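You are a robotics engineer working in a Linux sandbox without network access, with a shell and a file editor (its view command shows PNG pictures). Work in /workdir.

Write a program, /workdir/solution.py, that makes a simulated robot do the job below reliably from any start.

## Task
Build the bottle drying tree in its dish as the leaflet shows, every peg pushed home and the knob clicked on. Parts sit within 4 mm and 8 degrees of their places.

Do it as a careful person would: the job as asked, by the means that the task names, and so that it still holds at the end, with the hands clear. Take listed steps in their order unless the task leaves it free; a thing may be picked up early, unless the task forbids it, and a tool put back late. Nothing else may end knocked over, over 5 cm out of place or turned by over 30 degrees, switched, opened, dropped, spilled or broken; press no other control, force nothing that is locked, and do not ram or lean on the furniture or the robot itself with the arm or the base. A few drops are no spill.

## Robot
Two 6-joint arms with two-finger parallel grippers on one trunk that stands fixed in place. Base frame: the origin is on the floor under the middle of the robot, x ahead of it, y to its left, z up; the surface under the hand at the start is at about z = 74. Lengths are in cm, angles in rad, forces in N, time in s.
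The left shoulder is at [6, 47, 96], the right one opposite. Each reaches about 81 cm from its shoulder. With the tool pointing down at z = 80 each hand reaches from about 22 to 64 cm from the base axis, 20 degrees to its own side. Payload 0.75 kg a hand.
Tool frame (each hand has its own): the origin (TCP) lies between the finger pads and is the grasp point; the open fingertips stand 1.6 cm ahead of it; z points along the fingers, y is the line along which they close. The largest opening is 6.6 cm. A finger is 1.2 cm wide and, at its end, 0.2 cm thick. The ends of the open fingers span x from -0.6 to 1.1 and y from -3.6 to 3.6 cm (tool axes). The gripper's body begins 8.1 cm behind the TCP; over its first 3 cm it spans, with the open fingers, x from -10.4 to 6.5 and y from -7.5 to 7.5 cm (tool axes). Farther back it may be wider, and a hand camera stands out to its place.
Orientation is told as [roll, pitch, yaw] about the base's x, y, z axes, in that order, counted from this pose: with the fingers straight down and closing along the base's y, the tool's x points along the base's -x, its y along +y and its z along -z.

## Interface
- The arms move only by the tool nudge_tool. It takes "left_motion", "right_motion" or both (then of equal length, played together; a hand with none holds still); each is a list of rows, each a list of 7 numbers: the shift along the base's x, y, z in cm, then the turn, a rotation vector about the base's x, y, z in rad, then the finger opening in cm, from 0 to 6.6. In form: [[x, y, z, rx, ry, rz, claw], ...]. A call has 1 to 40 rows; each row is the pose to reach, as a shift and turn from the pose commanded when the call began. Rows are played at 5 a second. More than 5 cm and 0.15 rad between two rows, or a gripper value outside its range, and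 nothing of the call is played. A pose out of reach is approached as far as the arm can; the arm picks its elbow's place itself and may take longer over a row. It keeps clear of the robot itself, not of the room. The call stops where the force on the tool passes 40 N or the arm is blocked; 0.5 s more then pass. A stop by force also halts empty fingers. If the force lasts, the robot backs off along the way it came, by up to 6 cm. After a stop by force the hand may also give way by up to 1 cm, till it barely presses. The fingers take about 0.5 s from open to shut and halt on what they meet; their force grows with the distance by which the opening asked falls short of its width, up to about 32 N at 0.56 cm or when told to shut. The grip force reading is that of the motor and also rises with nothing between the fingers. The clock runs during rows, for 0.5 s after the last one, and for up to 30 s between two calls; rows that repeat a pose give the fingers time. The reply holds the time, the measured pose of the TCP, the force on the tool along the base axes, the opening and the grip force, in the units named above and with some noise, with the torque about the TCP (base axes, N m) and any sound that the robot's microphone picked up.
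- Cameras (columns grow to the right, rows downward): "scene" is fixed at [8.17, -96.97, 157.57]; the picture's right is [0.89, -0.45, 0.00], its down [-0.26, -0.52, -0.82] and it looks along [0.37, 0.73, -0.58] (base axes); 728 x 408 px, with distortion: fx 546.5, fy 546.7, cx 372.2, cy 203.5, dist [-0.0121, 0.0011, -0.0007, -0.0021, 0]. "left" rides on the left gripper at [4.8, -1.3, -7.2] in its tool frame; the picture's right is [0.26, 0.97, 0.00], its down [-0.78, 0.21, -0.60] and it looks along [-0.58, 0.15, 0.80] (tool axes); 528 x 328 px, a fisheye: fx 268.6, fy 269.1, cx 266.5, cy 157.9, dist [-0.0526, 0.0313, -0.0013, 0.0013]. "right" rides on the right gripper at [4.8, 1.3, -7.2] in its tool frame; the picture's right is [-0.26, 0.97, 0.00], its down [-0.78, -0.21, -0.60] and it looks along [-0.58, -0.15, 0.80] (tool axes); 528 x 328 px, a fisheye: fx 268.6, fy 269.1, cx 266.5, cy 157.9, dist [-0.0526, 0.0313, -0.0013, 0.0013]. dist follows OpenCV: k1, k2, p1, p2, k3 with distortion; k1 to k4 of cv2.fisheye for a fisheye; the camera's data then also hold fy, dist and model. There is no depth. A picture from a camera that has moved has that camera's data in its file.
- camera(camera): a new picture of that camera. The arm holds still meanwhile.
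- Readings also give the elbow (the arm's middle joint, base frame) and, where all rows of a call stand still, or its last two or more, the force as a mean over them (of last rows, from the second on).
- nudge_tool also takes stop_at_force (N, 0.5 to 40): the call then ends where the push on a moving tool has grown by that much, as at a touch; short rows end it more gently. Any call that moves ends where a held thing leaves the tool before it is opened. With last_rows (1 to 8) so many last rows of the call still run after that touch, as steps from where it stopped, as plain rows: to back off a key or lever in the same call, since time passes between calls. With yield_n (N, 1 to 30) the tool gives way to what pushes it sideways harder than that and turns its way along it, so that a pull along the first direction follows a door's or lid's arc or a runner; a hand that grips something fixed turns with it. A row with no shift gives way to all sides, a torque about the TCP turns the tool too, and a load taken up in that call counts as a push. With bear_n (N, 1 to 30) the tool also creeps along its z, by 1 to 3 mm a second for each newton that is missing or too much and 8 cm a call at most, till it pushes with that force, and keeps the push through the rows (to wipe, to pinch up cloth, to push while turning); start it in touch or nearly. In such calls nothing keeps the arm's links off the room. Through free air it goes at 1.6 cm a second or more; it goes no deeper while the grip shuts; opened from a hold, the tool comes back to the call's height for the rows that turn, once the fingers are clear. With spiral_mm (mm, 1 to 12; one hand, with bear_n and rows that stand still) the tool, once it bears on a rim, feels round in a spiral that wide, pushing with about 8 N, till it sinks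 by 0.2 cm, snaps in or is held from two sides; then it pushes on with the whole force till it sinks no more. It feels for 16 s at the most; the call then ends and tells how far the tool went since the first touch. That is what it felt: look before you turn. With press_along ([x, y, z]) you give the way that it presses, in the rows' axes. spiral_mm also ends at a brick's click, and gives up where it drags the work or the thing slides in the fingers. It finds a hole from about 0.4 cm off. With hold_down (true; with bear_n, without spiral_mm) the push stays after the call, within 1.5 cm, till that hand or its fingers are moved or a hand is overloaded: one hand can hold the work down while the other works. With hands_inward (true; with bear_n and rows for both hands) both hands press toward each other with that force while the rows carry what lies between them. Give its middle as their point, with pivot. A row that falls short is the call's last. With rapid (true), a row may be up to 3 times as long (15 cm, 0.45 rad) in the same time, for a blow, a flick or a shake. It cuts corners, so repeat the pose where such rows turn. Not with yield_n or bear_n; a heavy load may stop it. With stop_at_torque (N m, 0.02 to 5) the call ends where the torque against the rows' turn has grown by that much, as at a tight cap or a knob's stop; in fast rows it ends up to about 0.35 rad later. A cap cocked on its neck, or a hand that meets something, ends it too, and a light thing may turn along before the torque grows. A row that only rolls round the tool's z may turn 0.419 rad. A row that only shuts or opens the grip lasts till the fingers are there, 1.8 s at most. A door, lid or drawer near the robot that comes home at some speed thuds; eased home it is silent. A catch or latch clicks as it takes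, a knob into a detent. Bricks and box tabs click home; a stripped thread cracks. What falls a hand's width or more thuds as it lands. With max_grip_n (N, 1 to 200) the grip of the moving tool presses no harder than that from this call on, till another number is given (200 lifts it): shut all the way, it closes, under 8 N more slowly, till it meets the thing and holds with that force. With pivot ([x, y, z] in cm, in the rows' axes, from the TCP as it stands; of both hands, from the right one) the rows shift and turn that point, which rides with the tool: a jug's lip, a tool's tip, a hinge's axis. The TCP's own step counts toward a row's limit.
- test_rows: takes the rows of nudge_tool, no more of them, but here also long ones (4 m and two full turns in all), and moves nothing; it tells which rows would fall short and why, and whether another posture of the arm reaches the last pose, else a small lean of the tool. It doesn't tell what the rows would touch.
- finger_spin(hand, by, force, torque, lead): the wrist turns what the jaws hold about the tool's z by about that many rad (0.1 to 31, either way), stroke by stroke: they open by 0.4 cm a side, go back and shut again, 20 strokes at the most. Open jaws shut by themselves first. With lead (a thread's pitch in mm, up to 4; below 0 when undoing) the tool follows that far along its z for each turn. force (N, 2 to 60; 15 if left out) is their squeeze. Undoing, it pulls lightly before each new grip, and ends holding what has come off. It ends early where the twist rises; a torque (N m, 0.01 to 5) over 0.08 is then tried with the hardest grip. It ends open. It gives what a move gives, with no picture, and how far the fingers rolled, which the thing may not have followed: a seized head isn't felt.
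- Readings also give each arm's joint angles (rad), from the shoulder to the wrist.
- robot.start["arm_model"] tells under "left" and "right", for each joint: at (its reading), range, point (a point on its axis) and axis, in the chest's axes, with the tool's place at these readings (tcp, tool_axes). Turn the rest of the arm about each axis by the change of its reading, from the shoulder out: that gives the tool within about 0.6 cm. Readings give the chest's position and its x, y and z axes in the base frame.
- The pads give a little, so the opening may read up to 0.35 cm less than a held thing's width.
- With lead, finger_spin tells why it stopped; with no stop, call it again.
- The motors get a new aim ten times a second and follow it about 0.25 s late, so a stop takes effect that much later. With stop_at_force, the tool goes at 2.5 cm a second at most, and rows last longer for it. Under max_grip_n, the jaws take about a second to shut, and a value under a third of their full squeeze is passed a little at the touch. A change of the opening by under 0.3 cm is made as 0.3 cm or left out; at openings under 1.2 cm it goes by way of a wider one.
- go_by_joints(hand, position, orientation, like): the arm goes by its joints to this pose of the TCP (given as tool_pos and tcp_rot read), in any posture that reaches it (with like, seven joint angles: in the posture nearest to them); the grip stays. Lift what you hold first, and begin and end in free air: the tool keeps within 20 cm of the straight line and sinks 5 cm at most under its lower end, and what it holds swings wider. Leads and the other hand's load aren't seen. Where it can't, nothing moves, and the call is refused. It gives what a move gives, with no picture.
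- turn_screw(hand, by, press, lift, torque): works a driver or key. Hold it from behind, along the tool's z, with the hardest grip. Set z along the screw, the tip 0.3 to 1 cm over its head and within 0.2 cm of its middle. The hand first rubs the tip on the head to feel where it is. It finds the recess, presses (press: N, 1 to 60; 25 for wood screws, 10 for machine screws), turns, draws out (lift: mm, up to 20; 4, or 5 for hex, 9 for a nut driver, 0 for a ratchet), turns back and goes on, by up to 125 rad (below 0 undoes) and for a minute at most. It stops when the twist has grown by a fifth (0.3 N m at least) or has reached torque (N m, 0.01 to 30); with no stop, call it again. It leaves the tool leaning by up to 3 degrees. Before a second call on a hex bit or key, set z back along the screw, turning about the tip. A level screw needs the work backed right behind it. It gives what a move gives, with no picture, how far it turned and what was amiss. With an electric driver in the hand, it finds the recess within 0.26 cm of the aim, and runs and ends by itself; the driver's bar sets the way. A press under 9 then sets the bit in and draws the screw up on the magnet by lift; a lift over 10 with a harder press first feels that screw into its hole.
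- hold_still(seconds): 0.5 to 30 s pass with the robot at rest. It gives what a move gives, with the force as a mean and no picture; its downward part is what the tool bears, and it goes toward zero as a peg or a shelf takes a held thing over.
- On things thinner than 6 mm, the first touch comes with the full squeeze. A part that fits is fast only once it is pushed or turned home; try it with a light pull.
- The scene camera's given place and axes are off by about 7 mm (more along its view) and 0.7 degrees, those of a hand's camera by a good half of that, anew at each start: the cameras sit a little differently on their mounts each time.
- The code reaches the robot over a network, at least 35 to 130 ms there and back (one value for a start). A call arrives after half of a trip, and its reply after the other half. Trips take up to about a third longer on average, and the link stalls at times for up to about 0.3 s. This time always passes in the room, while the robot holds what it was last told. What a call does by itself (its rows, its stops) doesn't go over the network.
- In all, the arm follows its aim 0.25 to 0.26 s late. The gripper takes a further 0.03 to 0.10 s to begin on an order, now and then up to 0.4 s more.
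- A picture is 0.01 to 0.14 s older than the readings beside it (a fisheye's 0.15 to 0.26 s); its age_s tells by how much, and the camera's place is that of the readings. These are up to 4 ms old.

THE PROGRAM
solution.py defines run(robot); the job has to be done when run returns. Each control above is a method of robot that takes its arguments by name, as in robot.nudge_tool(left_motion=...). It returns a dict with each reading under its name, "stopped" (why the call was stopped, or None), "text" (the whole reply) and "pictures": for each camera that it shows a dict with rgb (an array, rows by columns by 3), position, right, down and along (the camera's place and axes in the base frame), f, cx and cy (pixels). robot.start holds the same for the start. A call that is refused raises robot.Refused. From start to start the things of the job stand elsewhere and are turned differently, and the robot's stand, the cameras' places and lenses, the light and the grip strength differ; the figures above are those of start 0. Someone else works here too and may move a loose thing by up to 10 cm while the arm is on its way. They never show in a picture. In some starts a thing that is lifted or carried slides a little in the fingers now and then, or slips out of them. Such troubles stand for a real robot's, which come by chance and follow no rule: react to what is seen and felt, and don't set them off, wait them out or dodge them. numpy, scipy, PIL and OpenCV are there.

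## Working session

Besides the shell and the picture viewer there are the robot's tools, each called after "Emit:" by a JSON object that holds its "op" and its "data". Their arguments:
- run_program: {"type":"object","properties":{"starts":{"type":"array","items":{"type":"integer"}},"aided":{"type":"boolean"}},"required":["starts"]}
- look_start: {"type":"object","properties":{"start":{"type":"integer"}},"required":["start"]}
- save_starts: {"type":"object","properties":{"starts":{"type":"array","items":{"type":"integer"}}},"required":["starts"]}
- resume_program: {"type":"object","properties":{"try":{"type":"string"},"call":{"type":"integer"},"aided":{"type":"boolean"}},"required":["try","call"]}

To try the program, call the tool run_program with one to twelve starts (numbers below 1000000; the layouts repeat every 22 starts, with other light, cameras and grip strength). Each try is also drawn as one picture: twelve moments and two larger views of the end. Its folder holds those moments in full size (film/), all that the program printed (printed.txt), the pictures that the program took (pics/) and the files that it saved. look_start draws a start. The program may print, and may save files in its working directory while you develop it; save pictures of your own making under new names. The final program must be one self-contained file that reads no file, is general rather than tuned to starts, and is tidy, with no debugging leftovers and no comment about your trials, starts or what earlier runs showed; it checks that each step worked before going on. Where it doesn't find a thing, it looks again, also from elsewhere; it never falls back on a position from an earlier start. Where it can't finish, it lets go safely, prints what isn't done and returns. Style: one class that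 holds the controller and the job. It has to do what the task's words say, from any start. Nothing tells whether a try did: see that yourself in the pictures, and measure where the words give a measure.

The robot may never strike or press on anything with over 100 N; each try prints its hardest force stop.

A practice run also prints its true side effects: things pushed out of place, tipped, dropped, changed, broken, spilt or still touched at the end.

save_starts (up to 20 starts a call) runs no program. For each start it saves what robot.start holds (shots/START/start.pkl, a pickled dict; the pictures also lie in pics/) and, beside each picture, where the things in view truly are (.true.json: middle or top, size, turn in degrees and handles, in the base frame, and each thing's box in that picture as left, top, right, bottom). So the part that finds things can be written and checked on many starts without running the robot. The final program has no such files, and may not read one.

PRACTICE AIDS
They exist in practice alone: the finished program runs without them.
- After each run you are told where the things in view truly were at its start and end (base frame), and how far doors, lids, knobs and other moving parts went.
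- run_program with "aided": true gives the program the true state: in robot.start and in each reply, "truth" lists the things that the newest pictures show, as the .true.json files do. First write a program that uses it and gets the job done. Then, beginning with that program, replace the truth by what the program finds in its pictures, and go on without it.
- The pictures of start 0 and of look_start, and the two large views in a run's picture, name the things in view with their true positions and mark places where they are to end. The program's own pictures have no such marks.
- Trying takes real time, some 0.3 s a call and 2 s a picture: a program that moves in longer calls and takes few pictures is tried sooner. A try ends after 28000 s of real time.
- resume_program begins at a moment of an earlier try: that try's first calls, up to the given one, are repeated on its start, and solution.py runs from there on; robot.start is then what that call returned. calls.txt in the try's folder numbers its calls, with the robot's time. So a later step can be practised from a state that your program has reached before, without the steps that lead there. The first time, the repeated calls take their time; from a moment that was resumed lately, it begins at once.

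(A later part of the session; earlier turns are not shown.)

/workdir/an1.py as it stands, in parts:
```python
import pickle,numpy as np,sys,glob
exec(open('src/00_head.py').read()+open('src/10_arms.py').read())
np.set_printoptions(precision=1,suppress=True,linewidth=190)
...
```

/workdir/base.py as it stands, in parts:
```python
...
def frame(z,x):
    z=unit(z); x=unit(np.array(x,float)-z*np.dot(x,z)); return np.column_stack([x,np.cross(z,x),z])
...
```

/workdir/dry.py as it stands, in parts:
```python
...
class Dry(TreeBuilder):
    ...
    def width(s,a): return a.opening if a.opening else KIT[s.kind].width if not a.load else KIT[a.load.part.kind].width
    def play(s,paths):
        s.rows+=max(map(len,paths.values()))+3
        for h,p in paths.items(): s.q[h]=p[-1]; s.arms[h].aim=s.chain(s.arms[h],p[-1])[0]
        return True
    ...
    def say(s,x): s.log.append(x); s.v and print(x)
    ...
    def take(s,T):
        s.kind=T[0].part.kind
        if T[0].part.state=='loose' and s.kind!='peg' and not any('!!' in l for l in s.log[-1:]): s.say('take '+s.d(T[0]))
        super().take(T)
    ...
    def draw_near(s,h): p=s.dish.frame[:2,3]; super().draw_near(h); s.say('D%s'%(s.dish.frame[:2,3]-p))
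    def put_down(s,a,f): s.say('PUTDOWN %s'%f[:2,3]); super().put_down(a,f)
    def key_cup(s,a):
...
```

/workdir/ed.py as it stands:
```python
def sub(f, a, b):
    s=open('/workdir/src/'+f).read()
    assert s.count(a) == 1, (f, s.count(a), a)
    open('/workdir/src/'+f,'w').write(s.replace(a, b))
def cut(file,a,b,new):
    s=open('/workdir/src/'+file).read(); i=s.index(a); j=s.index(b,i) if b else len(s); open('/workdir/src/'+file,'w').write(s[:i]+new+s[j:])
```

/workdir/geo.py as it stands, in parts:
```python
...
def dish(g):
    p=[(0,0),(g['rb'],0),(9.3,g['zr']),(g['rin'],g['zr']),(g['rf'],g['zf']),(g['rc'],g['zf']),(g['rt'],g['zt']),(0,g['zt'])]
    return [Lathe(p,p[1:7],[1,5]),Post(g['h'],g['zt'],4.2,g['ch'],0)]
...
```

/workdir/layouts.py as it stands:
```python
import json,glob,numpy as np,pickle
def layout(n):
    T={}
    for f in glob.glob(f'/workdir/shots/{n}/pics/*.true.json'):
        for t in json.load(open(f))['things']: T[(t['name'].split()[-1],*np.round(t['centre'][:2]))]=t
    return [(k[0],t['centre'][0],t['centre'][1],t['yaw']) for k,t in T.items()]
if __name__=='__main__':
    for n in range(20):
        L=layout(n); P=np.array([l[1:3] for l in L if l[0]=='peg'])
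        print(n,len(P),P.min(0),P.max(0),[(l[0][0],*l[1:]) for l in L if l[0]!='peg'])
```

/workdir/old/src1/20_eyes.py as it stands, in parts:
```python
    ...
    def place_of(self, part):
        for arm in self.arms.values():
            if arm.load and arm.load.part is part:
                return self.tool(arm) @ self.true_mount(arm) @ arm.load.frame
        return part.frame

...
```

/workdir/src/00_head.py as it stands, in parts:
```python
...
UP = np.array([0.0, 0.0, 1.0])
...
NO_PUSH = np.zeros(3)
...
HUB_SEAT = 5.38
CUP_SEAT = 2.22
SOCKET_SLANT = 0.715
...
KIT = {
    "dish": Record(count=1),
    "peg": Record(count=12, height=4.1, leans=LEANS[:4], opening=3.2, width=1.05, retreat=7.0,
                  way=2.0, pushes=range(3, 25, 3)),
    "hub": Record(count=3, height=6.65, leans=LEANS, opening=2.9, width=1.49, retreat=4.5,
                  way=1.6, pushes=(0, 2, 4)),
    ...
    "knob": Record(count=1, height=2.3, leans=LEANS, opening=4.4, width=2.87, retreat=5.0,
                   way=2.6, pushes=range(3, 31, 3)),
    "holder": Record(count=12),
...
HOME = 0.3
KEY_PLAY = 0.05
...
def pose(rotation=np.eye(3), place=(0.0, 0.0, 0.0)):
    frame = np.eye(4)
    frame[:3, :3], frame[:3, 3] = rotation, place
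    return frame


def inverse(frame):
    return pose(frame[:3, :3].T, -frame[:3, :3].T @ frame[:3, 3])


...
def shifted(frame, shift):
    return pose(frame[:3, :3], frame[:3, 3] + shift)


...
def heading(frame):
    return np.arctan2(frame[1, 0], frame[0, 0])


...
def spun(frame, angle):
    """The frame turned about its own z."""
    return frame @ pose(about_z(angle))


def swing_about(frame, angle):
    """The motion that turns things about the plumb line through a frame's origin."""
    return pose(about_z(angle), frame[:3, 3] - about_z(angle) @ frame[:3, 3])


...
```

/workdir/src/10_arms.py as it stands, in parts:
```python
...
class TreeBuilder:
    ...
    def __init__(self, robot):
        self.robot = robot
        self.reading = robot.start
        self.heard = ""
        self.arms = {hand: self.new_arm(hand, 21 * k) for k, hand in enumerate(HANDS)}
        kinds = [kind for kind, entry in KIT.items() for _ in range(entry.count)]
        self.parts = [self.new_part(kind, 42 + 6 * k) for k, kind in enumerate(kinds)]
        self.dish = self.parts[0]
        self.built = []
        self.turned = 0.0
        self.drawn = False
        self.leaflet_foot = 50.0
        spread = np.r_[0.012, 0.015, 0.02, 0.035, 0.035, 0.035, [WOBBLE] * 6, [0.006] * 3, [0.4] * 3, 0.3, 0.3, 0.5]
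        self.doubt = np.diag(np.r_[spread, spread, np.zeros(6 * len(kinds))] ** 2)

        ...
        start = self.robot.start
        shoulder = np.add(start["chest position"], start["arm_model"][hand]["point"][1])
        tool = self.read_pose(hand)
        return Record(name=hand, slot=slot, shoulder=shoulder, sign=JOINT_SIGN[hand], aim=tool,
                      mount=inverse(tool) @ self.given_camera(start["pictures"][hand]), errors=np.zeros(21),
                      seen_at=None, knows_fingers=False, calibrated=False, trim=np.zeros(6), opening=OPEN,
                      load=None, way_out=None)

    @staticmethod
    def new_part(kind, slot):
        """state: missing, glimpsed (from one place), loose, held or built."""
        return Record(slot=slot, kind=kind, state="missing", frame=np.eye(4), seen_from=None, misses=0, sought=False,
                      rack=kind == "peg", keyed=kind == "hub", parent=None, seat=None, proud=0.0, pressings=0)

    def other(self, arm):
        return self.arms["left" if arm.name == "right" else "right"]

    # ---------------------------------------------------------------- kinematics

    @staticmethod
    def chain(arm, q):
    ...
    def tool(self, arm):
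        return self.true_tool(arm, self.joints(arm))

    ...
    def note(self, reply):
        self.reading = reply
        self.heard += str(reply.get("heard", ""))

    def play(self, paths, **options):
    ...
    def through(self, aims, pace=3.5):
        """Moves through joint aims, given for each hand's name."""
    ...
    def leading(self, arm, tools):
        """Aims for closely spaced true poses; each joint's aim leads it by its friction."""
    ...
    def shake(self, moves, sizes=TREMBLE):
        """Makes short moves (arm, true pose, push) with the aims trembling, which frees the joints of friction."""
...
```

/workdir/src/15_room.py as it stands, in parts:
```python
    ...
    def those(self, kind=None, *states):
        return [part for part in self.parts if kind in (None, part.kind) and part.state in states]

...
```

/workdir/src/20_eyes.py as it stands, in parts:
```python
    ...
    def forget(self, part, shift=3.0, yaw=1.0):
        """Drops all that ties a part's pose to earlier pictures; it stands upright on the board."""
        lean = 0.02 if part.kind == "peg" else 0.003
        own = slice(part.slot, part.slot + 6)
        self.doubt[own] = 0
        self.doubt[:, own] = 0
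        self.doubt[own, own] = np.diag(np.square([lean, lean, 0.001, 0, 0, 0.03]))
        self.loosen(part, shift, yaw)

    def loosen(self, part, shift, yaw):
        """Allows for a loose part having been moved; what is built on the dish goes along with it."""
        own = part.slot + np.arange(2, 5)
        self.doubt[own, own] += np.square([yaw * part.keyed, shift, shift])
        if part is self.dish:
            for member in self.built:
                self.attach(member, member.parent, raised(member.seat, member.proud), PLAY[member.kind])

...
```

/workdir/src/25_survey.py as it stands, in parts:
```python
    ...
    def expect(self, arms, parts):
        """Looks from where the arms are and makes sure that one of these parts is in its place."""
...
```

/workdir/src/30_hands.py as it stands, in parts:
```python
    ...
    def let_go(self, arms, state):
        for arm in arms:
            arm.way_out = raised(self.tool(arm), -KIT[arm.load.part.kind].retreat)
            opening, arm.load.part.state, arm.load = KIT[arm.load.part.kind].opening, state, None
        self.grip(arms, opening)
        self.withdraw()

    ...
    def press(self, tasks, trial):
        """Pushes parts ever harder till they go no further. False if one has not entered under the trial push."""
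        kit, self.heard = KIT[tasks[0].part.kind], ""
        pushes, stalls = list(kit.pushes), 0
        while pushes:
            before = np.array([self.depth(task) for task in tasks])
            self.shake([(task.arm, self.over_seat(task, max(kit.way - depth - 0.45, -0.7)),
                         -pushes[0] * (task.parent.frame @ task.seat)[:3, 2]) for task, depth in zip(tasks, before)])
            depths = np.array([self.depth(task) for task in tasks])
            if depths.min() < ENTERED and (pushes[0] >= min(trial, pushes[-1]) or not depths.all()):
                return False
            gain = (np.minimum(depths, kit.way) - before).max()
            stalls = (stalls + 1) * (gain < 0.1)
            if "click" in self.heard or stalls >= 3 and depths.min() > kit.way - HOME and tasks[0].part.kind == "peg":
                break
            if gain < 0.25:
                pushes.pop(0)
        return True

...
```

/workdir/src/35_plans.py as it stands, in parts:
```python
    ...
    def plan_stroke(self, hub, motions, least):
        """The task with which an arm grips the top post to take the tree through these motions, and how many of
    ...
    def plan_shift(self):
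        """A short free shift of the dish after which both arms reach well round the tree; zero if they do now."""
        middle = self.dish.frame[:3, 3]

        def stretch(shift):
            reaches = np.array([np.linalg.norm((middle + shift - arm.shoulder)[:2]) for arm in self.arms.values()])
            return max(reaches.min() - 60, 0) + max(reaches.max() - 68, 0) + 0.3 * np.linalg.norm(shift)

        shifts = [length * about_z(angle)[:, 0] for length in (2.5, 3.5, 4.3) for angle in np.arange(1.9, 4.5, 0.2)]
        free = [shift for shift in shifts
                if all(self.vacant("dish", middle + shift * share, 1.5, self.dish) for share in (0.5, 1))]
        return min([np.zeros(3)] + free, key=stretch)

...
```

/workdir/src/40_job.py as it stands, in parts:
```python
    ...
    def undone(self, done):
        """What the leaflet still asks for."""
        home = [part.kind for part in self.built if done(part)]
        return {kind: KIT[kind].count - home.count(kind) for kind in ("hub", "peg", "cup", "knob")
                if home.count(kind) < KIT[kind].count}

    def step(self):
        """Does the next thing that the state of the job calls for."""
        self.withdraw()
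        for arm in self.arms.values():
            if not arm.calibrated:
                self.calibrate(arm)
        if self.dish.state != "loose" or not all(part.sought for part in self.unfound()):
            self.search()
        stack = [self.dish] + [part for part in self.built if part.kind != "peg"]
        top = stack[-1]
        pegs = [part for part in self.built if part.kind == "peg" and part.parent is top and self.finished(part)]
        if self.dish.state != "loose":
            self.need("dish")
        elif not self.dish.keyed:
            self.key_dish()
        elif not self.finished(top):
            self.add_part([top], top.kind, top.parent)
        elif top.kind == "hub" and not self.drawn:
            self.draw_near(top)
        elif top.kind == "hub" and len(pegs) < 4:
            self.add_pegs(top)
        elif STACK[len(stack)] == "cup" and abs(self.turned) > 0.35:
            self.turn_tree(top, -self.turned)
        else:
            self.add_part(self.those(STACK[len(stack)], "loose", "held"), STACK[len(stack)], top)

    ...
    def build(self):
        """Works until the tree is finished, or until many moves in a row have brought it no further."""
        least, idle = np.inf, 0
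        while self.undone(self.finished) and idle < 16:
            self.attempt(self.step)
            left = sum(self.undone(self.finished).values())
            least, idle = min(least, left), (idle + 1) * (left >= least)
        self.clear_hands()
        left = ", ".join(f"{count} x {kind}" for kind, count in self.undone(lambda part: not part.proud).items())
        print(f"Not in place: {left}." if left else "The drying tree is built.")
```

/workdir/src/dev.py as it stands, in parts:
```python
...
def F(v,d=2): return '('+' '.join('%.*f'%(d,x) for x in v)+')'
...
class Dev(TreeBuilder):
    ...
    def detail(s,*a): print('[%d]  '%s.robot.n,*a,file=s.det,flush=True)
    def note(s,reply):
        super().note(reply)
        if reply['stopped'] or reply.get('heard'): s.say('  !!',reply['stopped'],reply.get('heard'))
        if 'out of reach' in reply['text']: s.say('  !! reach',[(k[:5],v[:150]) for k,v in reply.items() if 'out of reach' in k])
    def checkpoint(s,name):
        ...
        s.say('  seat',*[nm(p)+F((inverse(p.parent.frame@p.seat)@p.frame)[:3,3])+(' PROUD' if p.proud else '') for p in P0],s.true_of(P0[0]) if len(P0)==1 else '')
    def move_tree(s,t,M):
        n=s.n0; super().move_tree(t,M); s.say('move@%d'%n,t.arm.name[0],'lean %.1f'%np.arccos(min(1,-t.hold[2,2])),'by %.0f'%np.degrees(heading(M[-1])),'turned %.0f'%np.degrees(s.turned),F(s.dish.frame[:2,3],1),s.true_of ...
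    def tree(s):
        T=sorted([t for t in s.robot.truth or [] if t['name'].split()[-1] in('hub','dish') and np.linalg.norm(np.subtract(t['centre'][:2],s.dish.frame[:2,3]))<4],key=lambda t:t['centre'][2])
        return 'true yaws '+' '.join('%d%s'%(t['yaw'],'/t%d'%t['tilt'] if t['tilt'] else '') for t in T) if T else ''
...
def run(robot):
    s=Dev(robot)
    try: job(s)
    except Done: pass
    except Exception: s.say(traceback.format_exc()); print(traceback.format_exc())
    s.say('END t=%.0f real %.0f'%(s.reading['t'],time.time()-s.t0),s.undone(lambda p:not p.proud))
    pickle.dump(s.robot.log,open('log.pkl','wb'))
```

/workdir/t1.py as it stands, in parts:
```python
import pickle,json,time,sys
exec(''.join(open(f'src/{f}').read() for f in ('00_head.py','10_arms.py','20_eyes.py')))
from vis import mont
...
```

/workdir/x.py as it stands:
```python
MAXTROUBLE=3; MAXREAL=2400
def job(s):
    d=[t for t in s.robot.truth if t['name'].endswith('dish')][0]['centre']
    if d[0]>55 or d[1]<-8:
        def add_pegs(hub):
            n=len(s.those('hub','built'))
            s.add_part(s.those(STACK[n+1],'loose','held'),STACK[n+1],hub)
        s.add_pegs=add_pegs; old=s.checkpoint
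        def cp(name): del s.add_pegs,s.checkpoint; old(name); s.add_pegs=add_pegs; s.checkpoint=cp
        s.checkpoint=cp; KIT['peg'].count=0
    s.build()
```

View /workdir/v/a.png

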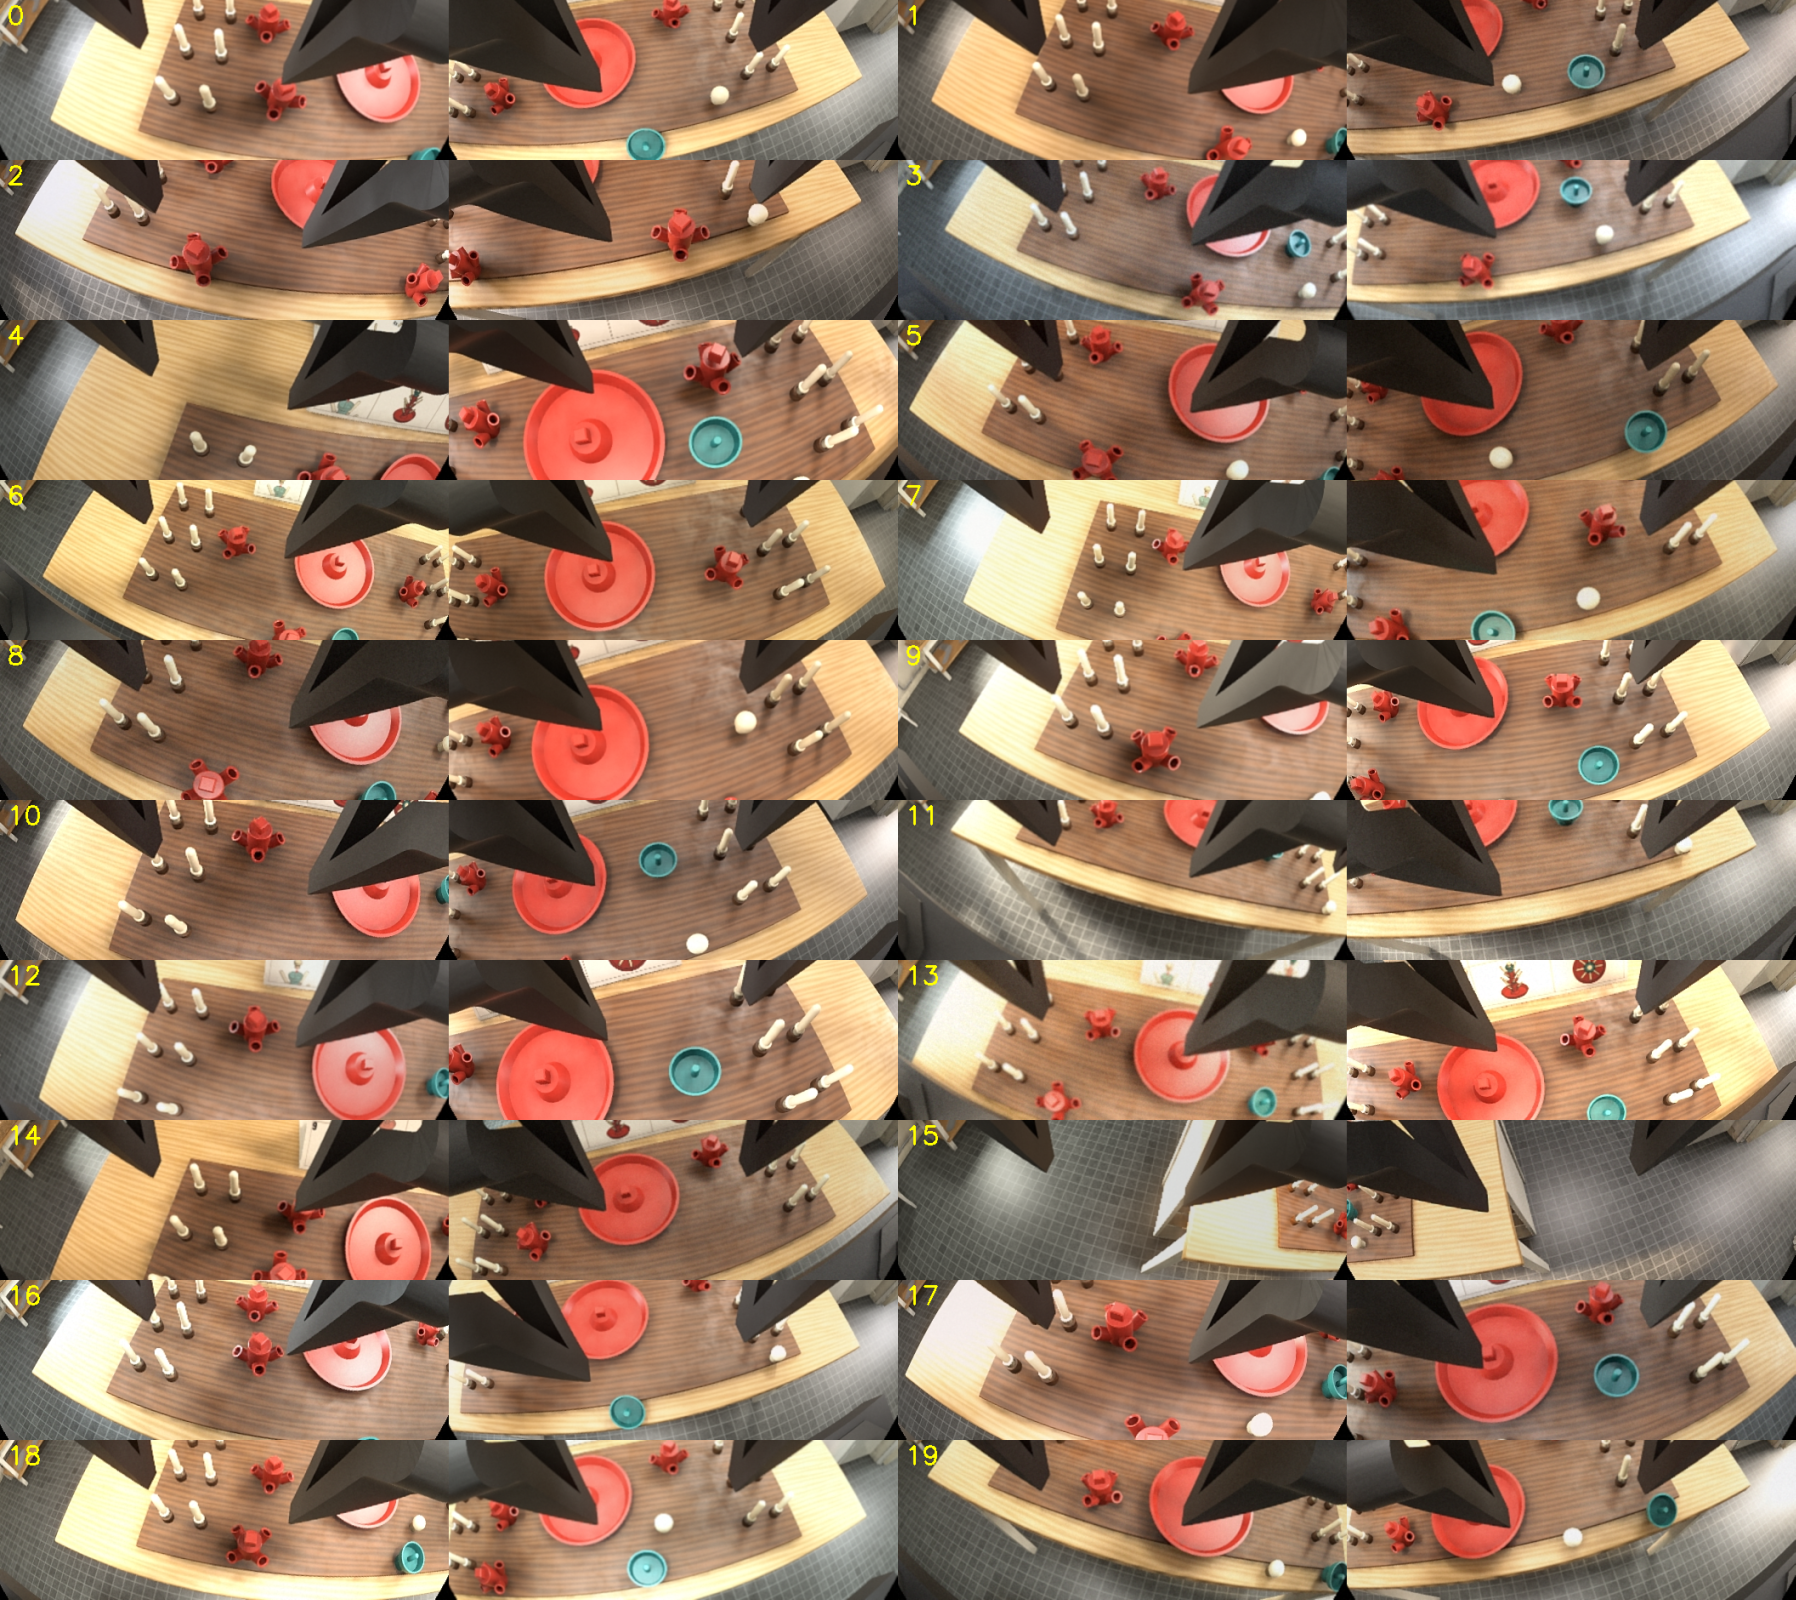

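View /workdir/v/b.png

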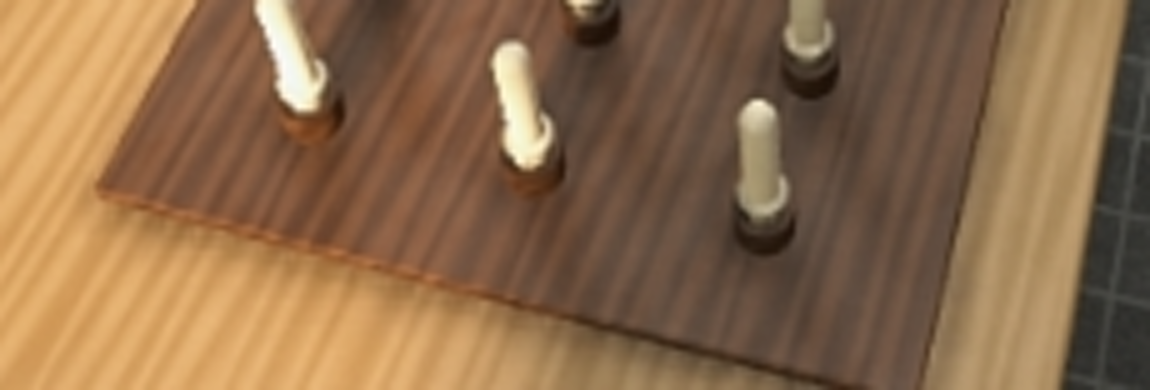

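```bash
cd /workdir && cat runs/023_start13/printed.txt | tail -5 | cut -c1-600; tail -3 runs/023_start13/calls.txt | cut -c1-200; ls runs/023_start13/film runs/023_start13/pics | head -30; grep -h "^\[[0-9]*\] move@" runs/023_start5/dev.txt | cut -c1-150; cat ed.py
```

```text
Not in place: 1 x knob.
638 1177.1 s camera
639 1178.7 s nudge_tool
640 1181.8 s nudge_tool
runs/023_start13/film:
00_0s.png
01_41s.png
02_81s.png
03_141s.png
04_204s.png
05_293s.png
06_405s.png
07_564s.png
08_730s.png
09_901s.png
10_1053s.png
11_1182s.png

runs/023_start13/pics:
000_left.json
000_left.png
000_right.json
000_right.png
000_scene.json
000_scene.png
006_left.json
006_left.png
008_left.json
008_left.png
011_left.json
011_left.png
013_left.json
013_left.png
017_right.json
[128] move@113 l lean 0.4 by 0 turned -1 (46.7 2.5) T(0.4 0.7 -0.0)y1 true yaws -91 -91
[186] move@171 l lean 0.5 by 60 turned 59 (46.5 2.2) T(0.5 0.7 -0.0)y1 true yaws -35 -33
[200] move@186 l lean 0.4 by 23 turned 82 (46.3 2.0) T(0.5 0.7 -0.0)y0 true yaws -13 -11
[294] move@279 l lean 0.4 by -43 turned 39 (46.0 2.1) T(0.4 0.7 -0.0)y1 true yaws -52 -53 -98
[351] move@336 l lean 0.5 by -60 turned -20 (46.2 2.3) T(0.4 0.8 -0.0)y1 true yaws -102 -103 -150
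[365] move@351 l lean 0.4 by -20 turned -40 (46.2 2.4) T(0.5 0.6 -0.0)y0 true yaws -118 -121 -167
[512] move@497 l lean 0.6 by 86 turned 45 (45.5 2.0) T(0.3 0.7 -0.1)y1 true yaws -48 -49 -96 -54
[526] move@512 l lean 0.5 by 32 turned 77 (44.9 1.8) T(0.3 0.8 -0.1)y1 true yaws -30 -28 -70 -24
[587] move@571 r lean 0.8 by -77 turned -1 (44.3 2.2) T(0.3 0.6 -0.1)y0 true yaws -95 -96 -144 -100
def sub(f, a, b):
    s=open('/workdir/src/'+f).read()
    assert s.count(a) == 1, (f, s.count(a), a)
    open('/workdir/src/'+f,'w').write(s.replace(a, b))
def cut(file,a,b,new):
    s=open('/workdir/src/'+file).read(); i=s.index(a); j=s.index(b,i) if b else len(s); open('/workdir/src/'+file,'w').write(s[:i]+new+s[j:])
```

```bash
cd /workdir
python3 - <<'E'
from ed import sub,cut
sub('00_head.py','CUP_SEAT = 2.22','CUP_SEAT = 3.5')
sub('00_head.py','way=2.6, pushes=range(3, 31, 3))','way=1.3, pushes=range(3, 34, 3))')
sub('10_arms.py','''        self.heard = ""
''','''        self.clicked = False
''')
sub('10_arms.py','''        self.drawn = False
''','''        self.site = None
''')
sub('10_arms.py','''        self.reading = reply
        self.heard += str(reply.get("heard", ""))
''','''        """Keeps the newest readings, and whether the knob was last heard to go on or to come off."""
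        self.reading, heard = reply, str(reply.get("heard"))
        self.clicked = (self.clicked or "snap" in heard or "click" in heard) and "pop" not in heard
''')
sub('20_eyes.py','''it stands upright on the board."""
        lean = 0.02 if part.kind == "peg" else 0.003
''','''it stands upright on the board or beside it."""
        lean, height = {"peg": (0.02, 0.03), "dish": (0.003, 0.03)}.get(part.kind, (0.003, 0.6))
''')
sub('20_eyes.py','[lean, lean, 0.001, 0, 0, 0.03]','[lean, lean, 0.001, 0, 0, height]')
sub('30_hands.py','''        kit, self.heard = KIT[tasks[0].part.kind], ""
        pushes, stalls = list(kit.pushes), 0
''','''        kind, self.clicked = tasks[0].part.kind, False
        kit, pushes, stalls = KIT[kind], list(KIT[kind].pushes), 0
''')
sub('30_hands.py','''            if "click" in self.heard or stalls >= 3 and depths.min() > kit.way - HOME and tasks[0].part.kind == "peg":
                break
''','''            if kind == "knob" and (self.clicked or depths.min() > kit.way + 0.5):
                break
            if kind == "peg" and stalls >= 3 and depths.min() > kit.way - HOME:
                break
''')
cut('30_hands.py','    def move_tree(','\0' if 0 else '', '''    def move_tree(self, task, legs):
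        """Takes the tree along the board through lists of motions, gripping the top post and lifting its hub a hair."""
        arm, hub = task.arm, task.part
        self.take([task])
        start, before = shifted(self.tool(arm), 0.15 * UP), self.place_of(hub)
        try:
            for motions in legs:
                self.through({arm.name: self.leading(arm, [motion @ start for motion in motions])})
            self.shake([(arm, legs[-1][-1] @ start, NO_PUSH)])
        finally:
            after = self.place_of(hub)
            angle = heading(after @ inverse(before))
            self.turned += angle
            self.dish.frame = shifted(spun(self.dish.frame, angle), (after - before)[:3, 3] * [1, 1, 0])
            self.loosen(self.dish, 0.5, 0.1)
            if arm.load:
                self.let_go([arm], "built")
        self.expect([arm], [hub])

    def turn_tree(self, hub, angle):
        """Turns the tree as far towards an angle as one stroke goes, and takes back what the dish has strayed.

        Dying swings at the end centre each hub in its play.
        """
        tiers, step = len(self.those("hub", "built")), KEY_PLAY * np.sign(angle)
        steps, stray = round(angle / step), self.dish.frame[:3, 3] - self.site
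        back = -stray / max(np.linalg.norm(stray), 1) * (np.linalg.norm(stray) < 4) * [1, 1, 0]
        motions = {k: shifted(swing_about(self.dish.frame, k * step), back * np.clip(k / 6, 0, 1))
                   for k in range(-tiers, steps + tiers + 1)}
        task, count = self.plan_stroke(hub, [motions[k] for k in range(steps + tiers + 1)], 3)
        stops = [0] + ([count - 1] if count <= steps + tiers else [steps + (tiers - k) * (-1) ** k for k in range(tiers + 1)])
        self.move_tree(task, [[motions[round(k)] for k in np.linspace(a, b, abs(b - a) + 1)]
                              for a, b in zip(stops, stops[1:])])

    def draw_near(self, hub):
        """Slides the dish a little towards the robot if the arms would have to stretch too far."""
        shift = self.plan_shift()
        self.site = self.dish.frame[:3, 3] + shift
        if shift.any():
            motions = [pose(place=shift * share) for share in np.linspace(0, 1, 12)]
            self.move_tree(self.plan_stroke(hub, motions, len(motions))[0], [motions])
''')
sub('35_plans.py','(2.5, 3.5, 4.3)','(2.5, 3.2, 3.8)')
sub('40_job.py','not self.drawn','self.site is None')
sub('40_job.py','''    @staticmethod
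    def finished(part):
        """Whether a built part is home, or more pressing would not help."""
        return not part.proud or part.pressings >= 3
''','''    def home(self, part):
        return self.clicked if part.kind == "knob" else not part.proud

    def finished(self, part):
        """Whether a built part is home, or more pressing would not help."""
        return self.home(part) or part.pressings >= 3
''')
sub('40_job.py','self.undone(lambda part: not part.proud)','self.undone(self.home)')
sub('dev.py','s.undone(lambda p:not p.proud))',"s.undone(s.home),s.final())")
sub('dev.py',"n=s.n0; super().move_tree(t,M); s.say(","n=s.n0; s.moving=t.arm; s.h0=None\n        try: super().move_tree(t,M)\n        finally: s.moving=None\n        M=M[-1]; s.say(")
sub('dev.py',"        if 'out of reach' in reply['text']","""        a=getattr(s,'moving',None)
        if a and (a.load or s.h0 is not None):
            if s.h0 is None: s.h0=s.tool(a)
            s.detail('mv hand %.1f'%np.degrees(heading(s.tool(a)@inverse(s.h0))),'w',s.width(a),'f',F(reply[a.name+'_wrist_force'],0),s.tree())
        if 'out of reach' in reply['text']""")
sub('dev.py',"    def put_down(s","""    def final(s):
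        T=s.robot.truth
        if not T: return ''
        k=lambda n:[t for t in T if t['name'].split()[-1]==n]
        if not k('dish'): return 'no dish'
        d=np.array(k('dish')[0]['centre']); H=sorted(k('hub'),key=lambda t:t['centre'][2]); out=[]
        for p in k('peg'):
            h=min(H,key=lambda h:abs(h['centre'][2]+1.5-p['centre'][2])); v=np.subtract(p['centre'],h['centre'])
            out.append((np.hypot(*v[:2])-4.65)*.66+(v[2]-1.5)*.75)
        d0=[t for t in s.robot.start['truth'] if t['name'].endswith('dish')]
        return 'pegs %d proud max %.2f'%(len(out),max(out+[-9]))+' z'+F([t['centre'][2] for t in H+k('cup')+k('knob')],1)+' '+s.tree()+(' dish moved %.1f %d'%(np.linalg.norm(d-d0[0]['centre']),k('dish')[0]['yaw']-d0[0]['yaw']) if d0 else '')
    def put_down(s""")
E
echo "MAXTROUBLE=6; MAXREAL=3600" > x.py; ./build.sh x.py; (python3 dry.py 0 11 19 2 > d1.txt &  python3 dry.py 0 15 9 16 > d2.txt; wait); cat d1.txt d2.txt | cut -c1-700
```

```text
11 [('d', 57, -1), ('h', 61, 18), ('h', 62, -18), ('h', 50, 20), ('c', 41, -1), ('k', 44, -23)] Not in place: 1 x knob.
   take Lh/0.6 c1.6 D[-2.5  0.1] [1.2] T32/80 T6/48 T43/43 [1.1] take Rh/0.8 c1.7 T-34/-35 [0.8] T-32/-81 T-6/-49 T-6/-44 T-37/-38 [0.7] take Lh/1.0 c0.7 T34/34 [0.5] T-26/-90 T-6/-64 T-6/-58 T-6/-53 T-6/-47 T-40/-41 [0.5] T20/89 T6/69 T9/63 T6/54 T49/49 take Rc/1.0 c1.9 key 223 take Rk/0.8 c0.8 | rows 6342 pics 203 14s
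19 [('d', 47, 3), ('h', 60, 22), ('h', 61, -16), ('h', 45, 20), ('c', 42, -16), ('k', 47, 27)] Not in place: 1 x knob.
   take Rh/0.6 c0.7 D[0. 0.] [0.5] T49/70 T20/21 [0.3] take Lh/0.5 c0.3 T-43/-44 [0.2] T-54/-71 [1.1] take Lh/0.5 c0.3 [0.4] T74/89 [1.0] T-46/-46 take Rc/0.8 c1.0 key 223 take Lk/0.6 c0.6 | rows 4704 pics 158 8s
2 [('d', 57, 5), ('h', 60, 24), ('h', 40, -14), ('h', 41, 22), ('c', 42, -5), ('k', 44, 15)] Not in place: 1 x knob.
   take Lh/0.6 c1.7 D[-3.8  0.2] [1.1] T57/81 [1.8] take Lh/0.5 c0.3 [0.8] T-57/-111 T-54/-54 [0.6] take Lh/0.6 c0.5 T46/45 [0.5] T57/90 T32/32 [0.5] T-32/-80 T-49/-49 take Lc/0.8 c0.9 key 223 take Lk/0.6 c0.6 | rows 5110 pics 167 8s
15 [('d', 51, -1), ('h', 62, 16), ('h', 62, -18), ('h', 46, 16), ('c', 43, -21), ('k', 43, -12)] Not in place: 1 x knob.
   take Lh/0.6 c0.7 D[-2.5  2.8] [0.3] T-49/-83 T-34/-34 [0.3] take Rh/0.6 c0.9 T46/45 [0.2] T54/79 T26/25 [0.2] take Lh/0.6 c0.5 [1.1] T43/44 [0.4] T-43/-86 T-43/-43 take Rc/0.8 c0.6 key 223 take Rk/0.8 c0.7 | rows 5074 pics 167 10s
9 [('d', 55, -10), ('h', 56, 8), ('h', 52, -29), ('h', 39, 11), ('c', 41, -19), ('k', 39, 3)] Not in place: 1 x knob.
   take Rh/0.6 c2.6 D[-3.   2.3] [1.1] T-80/-80 [0.8] take Rh/0.5 c0.3 T46/45 [0.4] T89/89 [0.4] take Lh/0.5 c0.4 PUTDOWN [41.  10.2] take Rh/0.6 c0.8 T-46/-44 [0.3] T-72/-89 [0.9] T63/63 take Rc/0.6 c0.4 key 223 take Rk/0.6 c0.7 | rows 5066 pics 164 10s
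16 [('d', 52, -11), ('h', 56, 6), ('h', 57, -32), ('h', 46, 5), ('c', 36, -18), ('k', 39, -33)] Not in place: 1 x knob.
   take Rh/0.8 c4.9 D[-3.4  1.6] [0.9] T-69/-70 [0.6] take Rh/0.5 c0.8 [1.0] T-46/-46 [0.3] take Rh/0.4 c0.2 [0.8] T89/115 [0.8] T26/26 take Rc/0.5 c0.3 key 223 take Rk/0.4 c0.5 | rows 4565 pics 155 7s
```

```bash
cd /workdir && sed -i 's/        s.rows+=max(map(len,paths.values()))+3/        s.rows+=max(map(len,paths.values()))+3; s.clicked=True/' dry.py
```

```text
(no output)
```

Emit:
{"op": "run_program", "data": {"starts": [11,19,15,9], "aided": true}}

```text
start 11: the program ran to its end; ended at 725 s after 396 calls; force stops 0; side effects: none; picture: runs/025_start11/film.png
truly, at the start (base frame, cm): bottle tree dish middle [57.0, -1.0, 77.1], turned -90.0 degrees; bottle tree hub middle [61.3, 17.8, 78.5], turned 47.0 degrees; bottle peg middle [46.0, 27.5, 79.1], turned -90.0 degrees; bottle peg middle [54.5, 27.5, 79.1], turned -90.0 degrees; bottle peg middle [63.0, 27.5, 79.1], turned -90.0 degrees; bottle peg middle [46.0, 33.5, 79.1], turned -90.0 degrees; bottle tree hub middle [61.5, -18.5, 78.5], turned -90.0 degrees; bottle peg middle [54.5, 33.5, 79.1], turned -90.0 degrees; bottle peg middle [63.0, 33.5, 79.1], turned -90.0 degrees; bottle peg middle [46.0, -29.5, 79.1], turned -90.0 degrees; bottle peg middle [54.5, -29.5, 79.1], turned -90.0 degrees; bottle tree hub middle [49.9, 19.7, 78.5], turned 79.0 degrees; bottle peg middle [63.0, -29.5, 79.1], turned -90.0 degrees; bottle peg middle [46.0, -35.5, 79.1], turned -90.0 degrees; bottle peg middle [54.5, -35.5, 79.1], turned -90.0 degrees; bottle peg middle [63.0, -35.5, 79.1], turned -90.0 degrees
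truly, at the end (base frame, cm): bottle tree dish middle [53.3, -2.3, 77.1], turned -59.0 degrees; bottle tree hub middle [53.3, -2.3, 81.1], turned 31.0 degrees; bottle peg middle [49.3, -4.7, 82.6], turned -127.0 degrees; bottle peg middle [48.8, -1.3, 88.0], turned -61.0 degrees; bottle peg middle [63.0, 27.5, 79.1], turned -90.0 degrees; bottle peg middle [46.0, 33.5, 79.1], turned -90.0 degrees; bottle tree hub middle [53.3, -2.3, 86.5], turned -12.0 degrees; bottle peg middle [51.0, 1.7, 82.6], turned -29.0 degrees; bottle peg middle [63.0, 33.5, 79.1], turned -90.0 degrees; bottle peg middle [57.9, -3.3, 88.0], turned 76.0 degrees; bottle peg middle [54.5, -29.5, 79.1], turned -90.0 degrees; bottle tree hub middle [49.9, 19.7, 78.5], turned 79.0 degrees; bottle peg middle [63.0, -29.5, 79.1], turned -90.0 degrees; bottle peg middle [57.3, 0.1, 82.6], turned -44.0 degrees; bottle peg middle [55.7, -6.2, 82.6], turned -35.0 degrees; bottle peg middle [63.0, -35.5, 79.1], turned -90.0 degrees

start 19: the program ran to its end; ended at 871 s after 467 calls; force stops 0; side effects: none; picture: runs/025_start19/film.png
truly, at the start (base frame, cm): bottle tree dish middle [47.3, 2.6, 77.1], turned 10.0 degrees; bottle tree hub middle [60.5, 22.0, 78.5], turned 141.0 degrees; bottle peg middle [46.0, 32.5, 79.1], turned -90.0 degrees; bottle peg middle [54.5, 32.5, 79.1], turned -90.0 degrees; bottle peg middle [63.0, 32.5, 79.1], turned -90.0 degrees; bottle peg middle [46.0, 38.5, 79.1], turned -90.0 degrees; bottle tree hub middle [61.4, -15.9, 78.5], turned -76.0 degrees; bottle peg middle [54.5, 38.5, 79.1], turned -90.0 degrees; bottle peg middle [63.0, 38.5, 79.1], turned -90.0 degrees; bottle peg middle [46.0, -24.5, 79.1], turned -90.0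 degrees; bottle peg middle [54.5, -24.5, 79.1], turned -90.0 degrees; bottle tree hub middle [44.6, 19.7, 78.5], turned 161.0 degrees; bottle peg middle [63.0, -24.5, 79.1], turned -90.0 degrees; bottle peg middle [46.0, -30.5, 79.1], turned -90.0 degrees; bottle peg middle [54.5, -30.5, 79.1], turned -90.0 degrees; bottle peg middle [63.0, -30.5, 79.1], turned -90.0 degrees
truly, at the end (base frame, cm): bottle tree dish middle [45.3, 2.9, 77.1], turned -12.0 degrees; bottle tree hub middle [45.3, 2.9, 86.5], turned 31.0 degrees; bottle peg middle [46.3, 7.4, 82.6], turned 99.0 degrees; bottle peg middle [42.9, 6.9, 88.0], turned 144.0 degrees; bottle peg middle [63.0, 32.5, 79.1], turned -90.0 degrees; bottle peg middle [49.8, 1.9, 82.6], turned 77.0 degrees; bottle tree hub middle [45.3, 2.9, 81.1], turned -103.0 degrees; bottle peg middle [49.3, 5.3, 88.0], turned 84.0 degrees; bottle peg middle [46.4, 7.5, 93.3], turned 166.0 degrees; bottle peg middle [44.3, -1.6, 82.6], turned -49.0 degrees; bottle peg middle [54.5, -24.5, 79.1], turned -90.0 degrees; bottle tree hub middle [45.3, 2.9, 91.9], turned -104.0 degrees; bottle peg middle [44.1, -1.6, 93.4], turned -26.0 degrees; bottle peg middle [40.8, 3.9, 82.6], turned -102.0 degrees; bottle peg middle [41.3, 0.5, 88.0], turned 52.0 degrees; bottle peg middle [47.7, -1.0, 88.0], turned -55.0 degrees

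start 15: the program ran to its end; ended at 1722 s after 946 calls; force stops 0; side effects: tree cup is still touched; picture: runs/025_start15/film.png
truly, at the start (base frame, cm): bottle tree dish middle [50.6, -1.0, 77.1], turned -97.0 degrees; bottle tree hub middle [61.6, 15.8, 78.5], turned -93.0 degrees; bottle peg middle [46.1, 28.3, 79.1], turned -90.0 degrees; bottle peg middle [54.6, 28.3, 79.1], turned -90.0 degrees; bottle peg middle [63.1, 28.4, 79.1], turned -90.0 degrees; bottle peg middle [46.1, 34.3, 79.1], turned -90.0 degrees; bottle tree hub middle [61.9, -17.6, 78.5], turned -90.0 degrees; bottle peg middle [54.6, 34.3, 79.1], turned -90.0 degrees; bottle peg middle [63.1, 34.4, 79.1], turned -90.0 degrees; bottle peg middle [46.4, -28.7, 79.1], turned -90.0 degrees; bottle peg middle [54.9, -28.7, 79.1], turned -90.0 degrees; bottle tree hub middle [45.8, 16.2, 78.5], turned -89.0 degrees; bottle peg middle [63.4, -28.6, 79.1], turned -90.0 degrees; bottle peg middle [46.5, -34.7, 79.1], turned -90.0 degrees; bottle peg middle [55.0, -34.7, 79.1], turned -90.0 degrees; bottle peg middle [63.5, -34.6, 79.1], turned -90.0 degrees
truly, at the end (base frame, cm): bottle tree dish middle [48.1, -3.6, 77.1], turned -85.0 degrees; bottle tree hub middle [48.1, -3.6, 81.1], turned -87.0 degrees; bottle peg middle [47.8, 1.0, 82.6], turned 117.0 degrees; bottle peg middle [51.2, -0.2, 88.0], turned -53.0 degrees; bottle peg middle [47.8, 0.9, 93.4], turned -137.0 degrees; bottle peg middle [44.6, -0.6, 88.0], turned -132.0 degrees; bottle tree hub middle [48.1, -3.7, 91.9], turned -87.0 degrees; bottle peg middle [43.4, -3.9, 82.6], turned -125.0 degrees; bottle peg middle [52.7, -3.4, 93.4], turned 106.0 degrees; bottle peg middle [48.3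, -8.3, 82.6], turned -32.0 degrees; bottle peg middle [45.0, -7.1, 88.0], turned 153.0 degrees; bottle tree hub middle [48.1, -3.7, 86.5], turned -132.0 degrees; bottle peg middle [43.4, -4.0, 93.4], turned -100.0 degrees; bottle peg middle [52.7, -3.4, 82.6], turned 93.0 degrees; bottle peg middle [51.5, -6.8, 88.0], turned 162.0 degrees; bottle peg middle [48.4, -8.3, 93.4], turned -115.0 degrees

start 9: the program ran to its end; ended at 1433 s after 762 calls; force stops 0; side effects: none; picture: runs/025_start9/film.png
truly, at the start (base frame, cm): bottle tree dish middle [54.6, -10.1, 77.1], turned 180.0 degrees; bottle tree hub middle [56.1, 8.0, 78.5], turned -90.0 degrees; bottle peg middle [40.7, 19.1, 79.1], turned -90.0 degrees; bottle peg middle [49.2, 19.1, 79.1], turned -90.0 degrees; bottle peg middle [57.7, 19.0, 79.1], turned -90.0 degrees; bottle peg middle [40.7, 25.1, 79.1], turned -90.0 degrees; bottle tree hub middle [51.5, -28.6, 78.5], turned 30.0 degrees; bottle peg middle [49.2, 25.1, 79.1], turned -90.0 degrees; bottle peg middle [57.7, 25.0, 79.1], turned -90.0 degrees; bottle peg middle [40.3, -37.9, 79.1], turned -90.0 degrees; bottle peg middle [48.8, -37.9, 79.1], turned -90.0 degrees; bottle tree hub middle [39.1, 11.1, 78.5], turned 64.0 degrees; bottle peg middle [57.3, -38.0, 79.1], turned -90.0 degrees; bottle peg middle [40.2, -43.9, 79.1], turned -90.0 degrees; bottle peg middle [48.7, -43.9, 79.1], turned -90.0 degrees; bottle peg middle [57.2, -44.0, 79.1], turned -90.0 degrees
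truly, at the end (base frame, cm): bottle tree dish middle [51.4, -8.6, 77.1], turned 167.0 degrees; bottle tree hub middle [51.4, -8.5, 91.9], turned 173.0 degrees; bottle peg middle [55.1, -5.8, 88.0], turned 126.0 degrees; bottle peg middle [46.9, -7.7, 82.6], turned -102.0 degrees; bottle peg middle [46.8, -8.0, 93.4], turned -85.0 degrees; bottle peg middle [48.7, -4.8, 88.0], turned 156.0 degrees; bottle tree hub middle [51.4, -8.6, 86.5], turned 37.0 degrees; bottle peg middle [52.3, -4.0, 82.6], turned -34.0 degrees; bottle peg middle [52.0, -3.9, 93.4], turned -151.0 degrees; bottle peg middle [47.7, -11.3, 88.0], turned -53.0 degrees; bottle peg middle [50.6, -13.1, 82.6], turned -46.0 degrees; bottle tree hub middle [51.4, -8.6, 81.1], turned 79.0 degrees; bottle peg middle [56.0, -9.1, 93.4], turned -60.0 degrees; bottle peg middle [56.0, -9.4, 82.6], turned 80.0 degrees; bottle peg middle [50.8, -13.1, 93.4], turned 136.0 degrees; teal stopper cup middle [51.4, -8.5, 96.2], turned 128.0 degrees
The drying tree is built.
```

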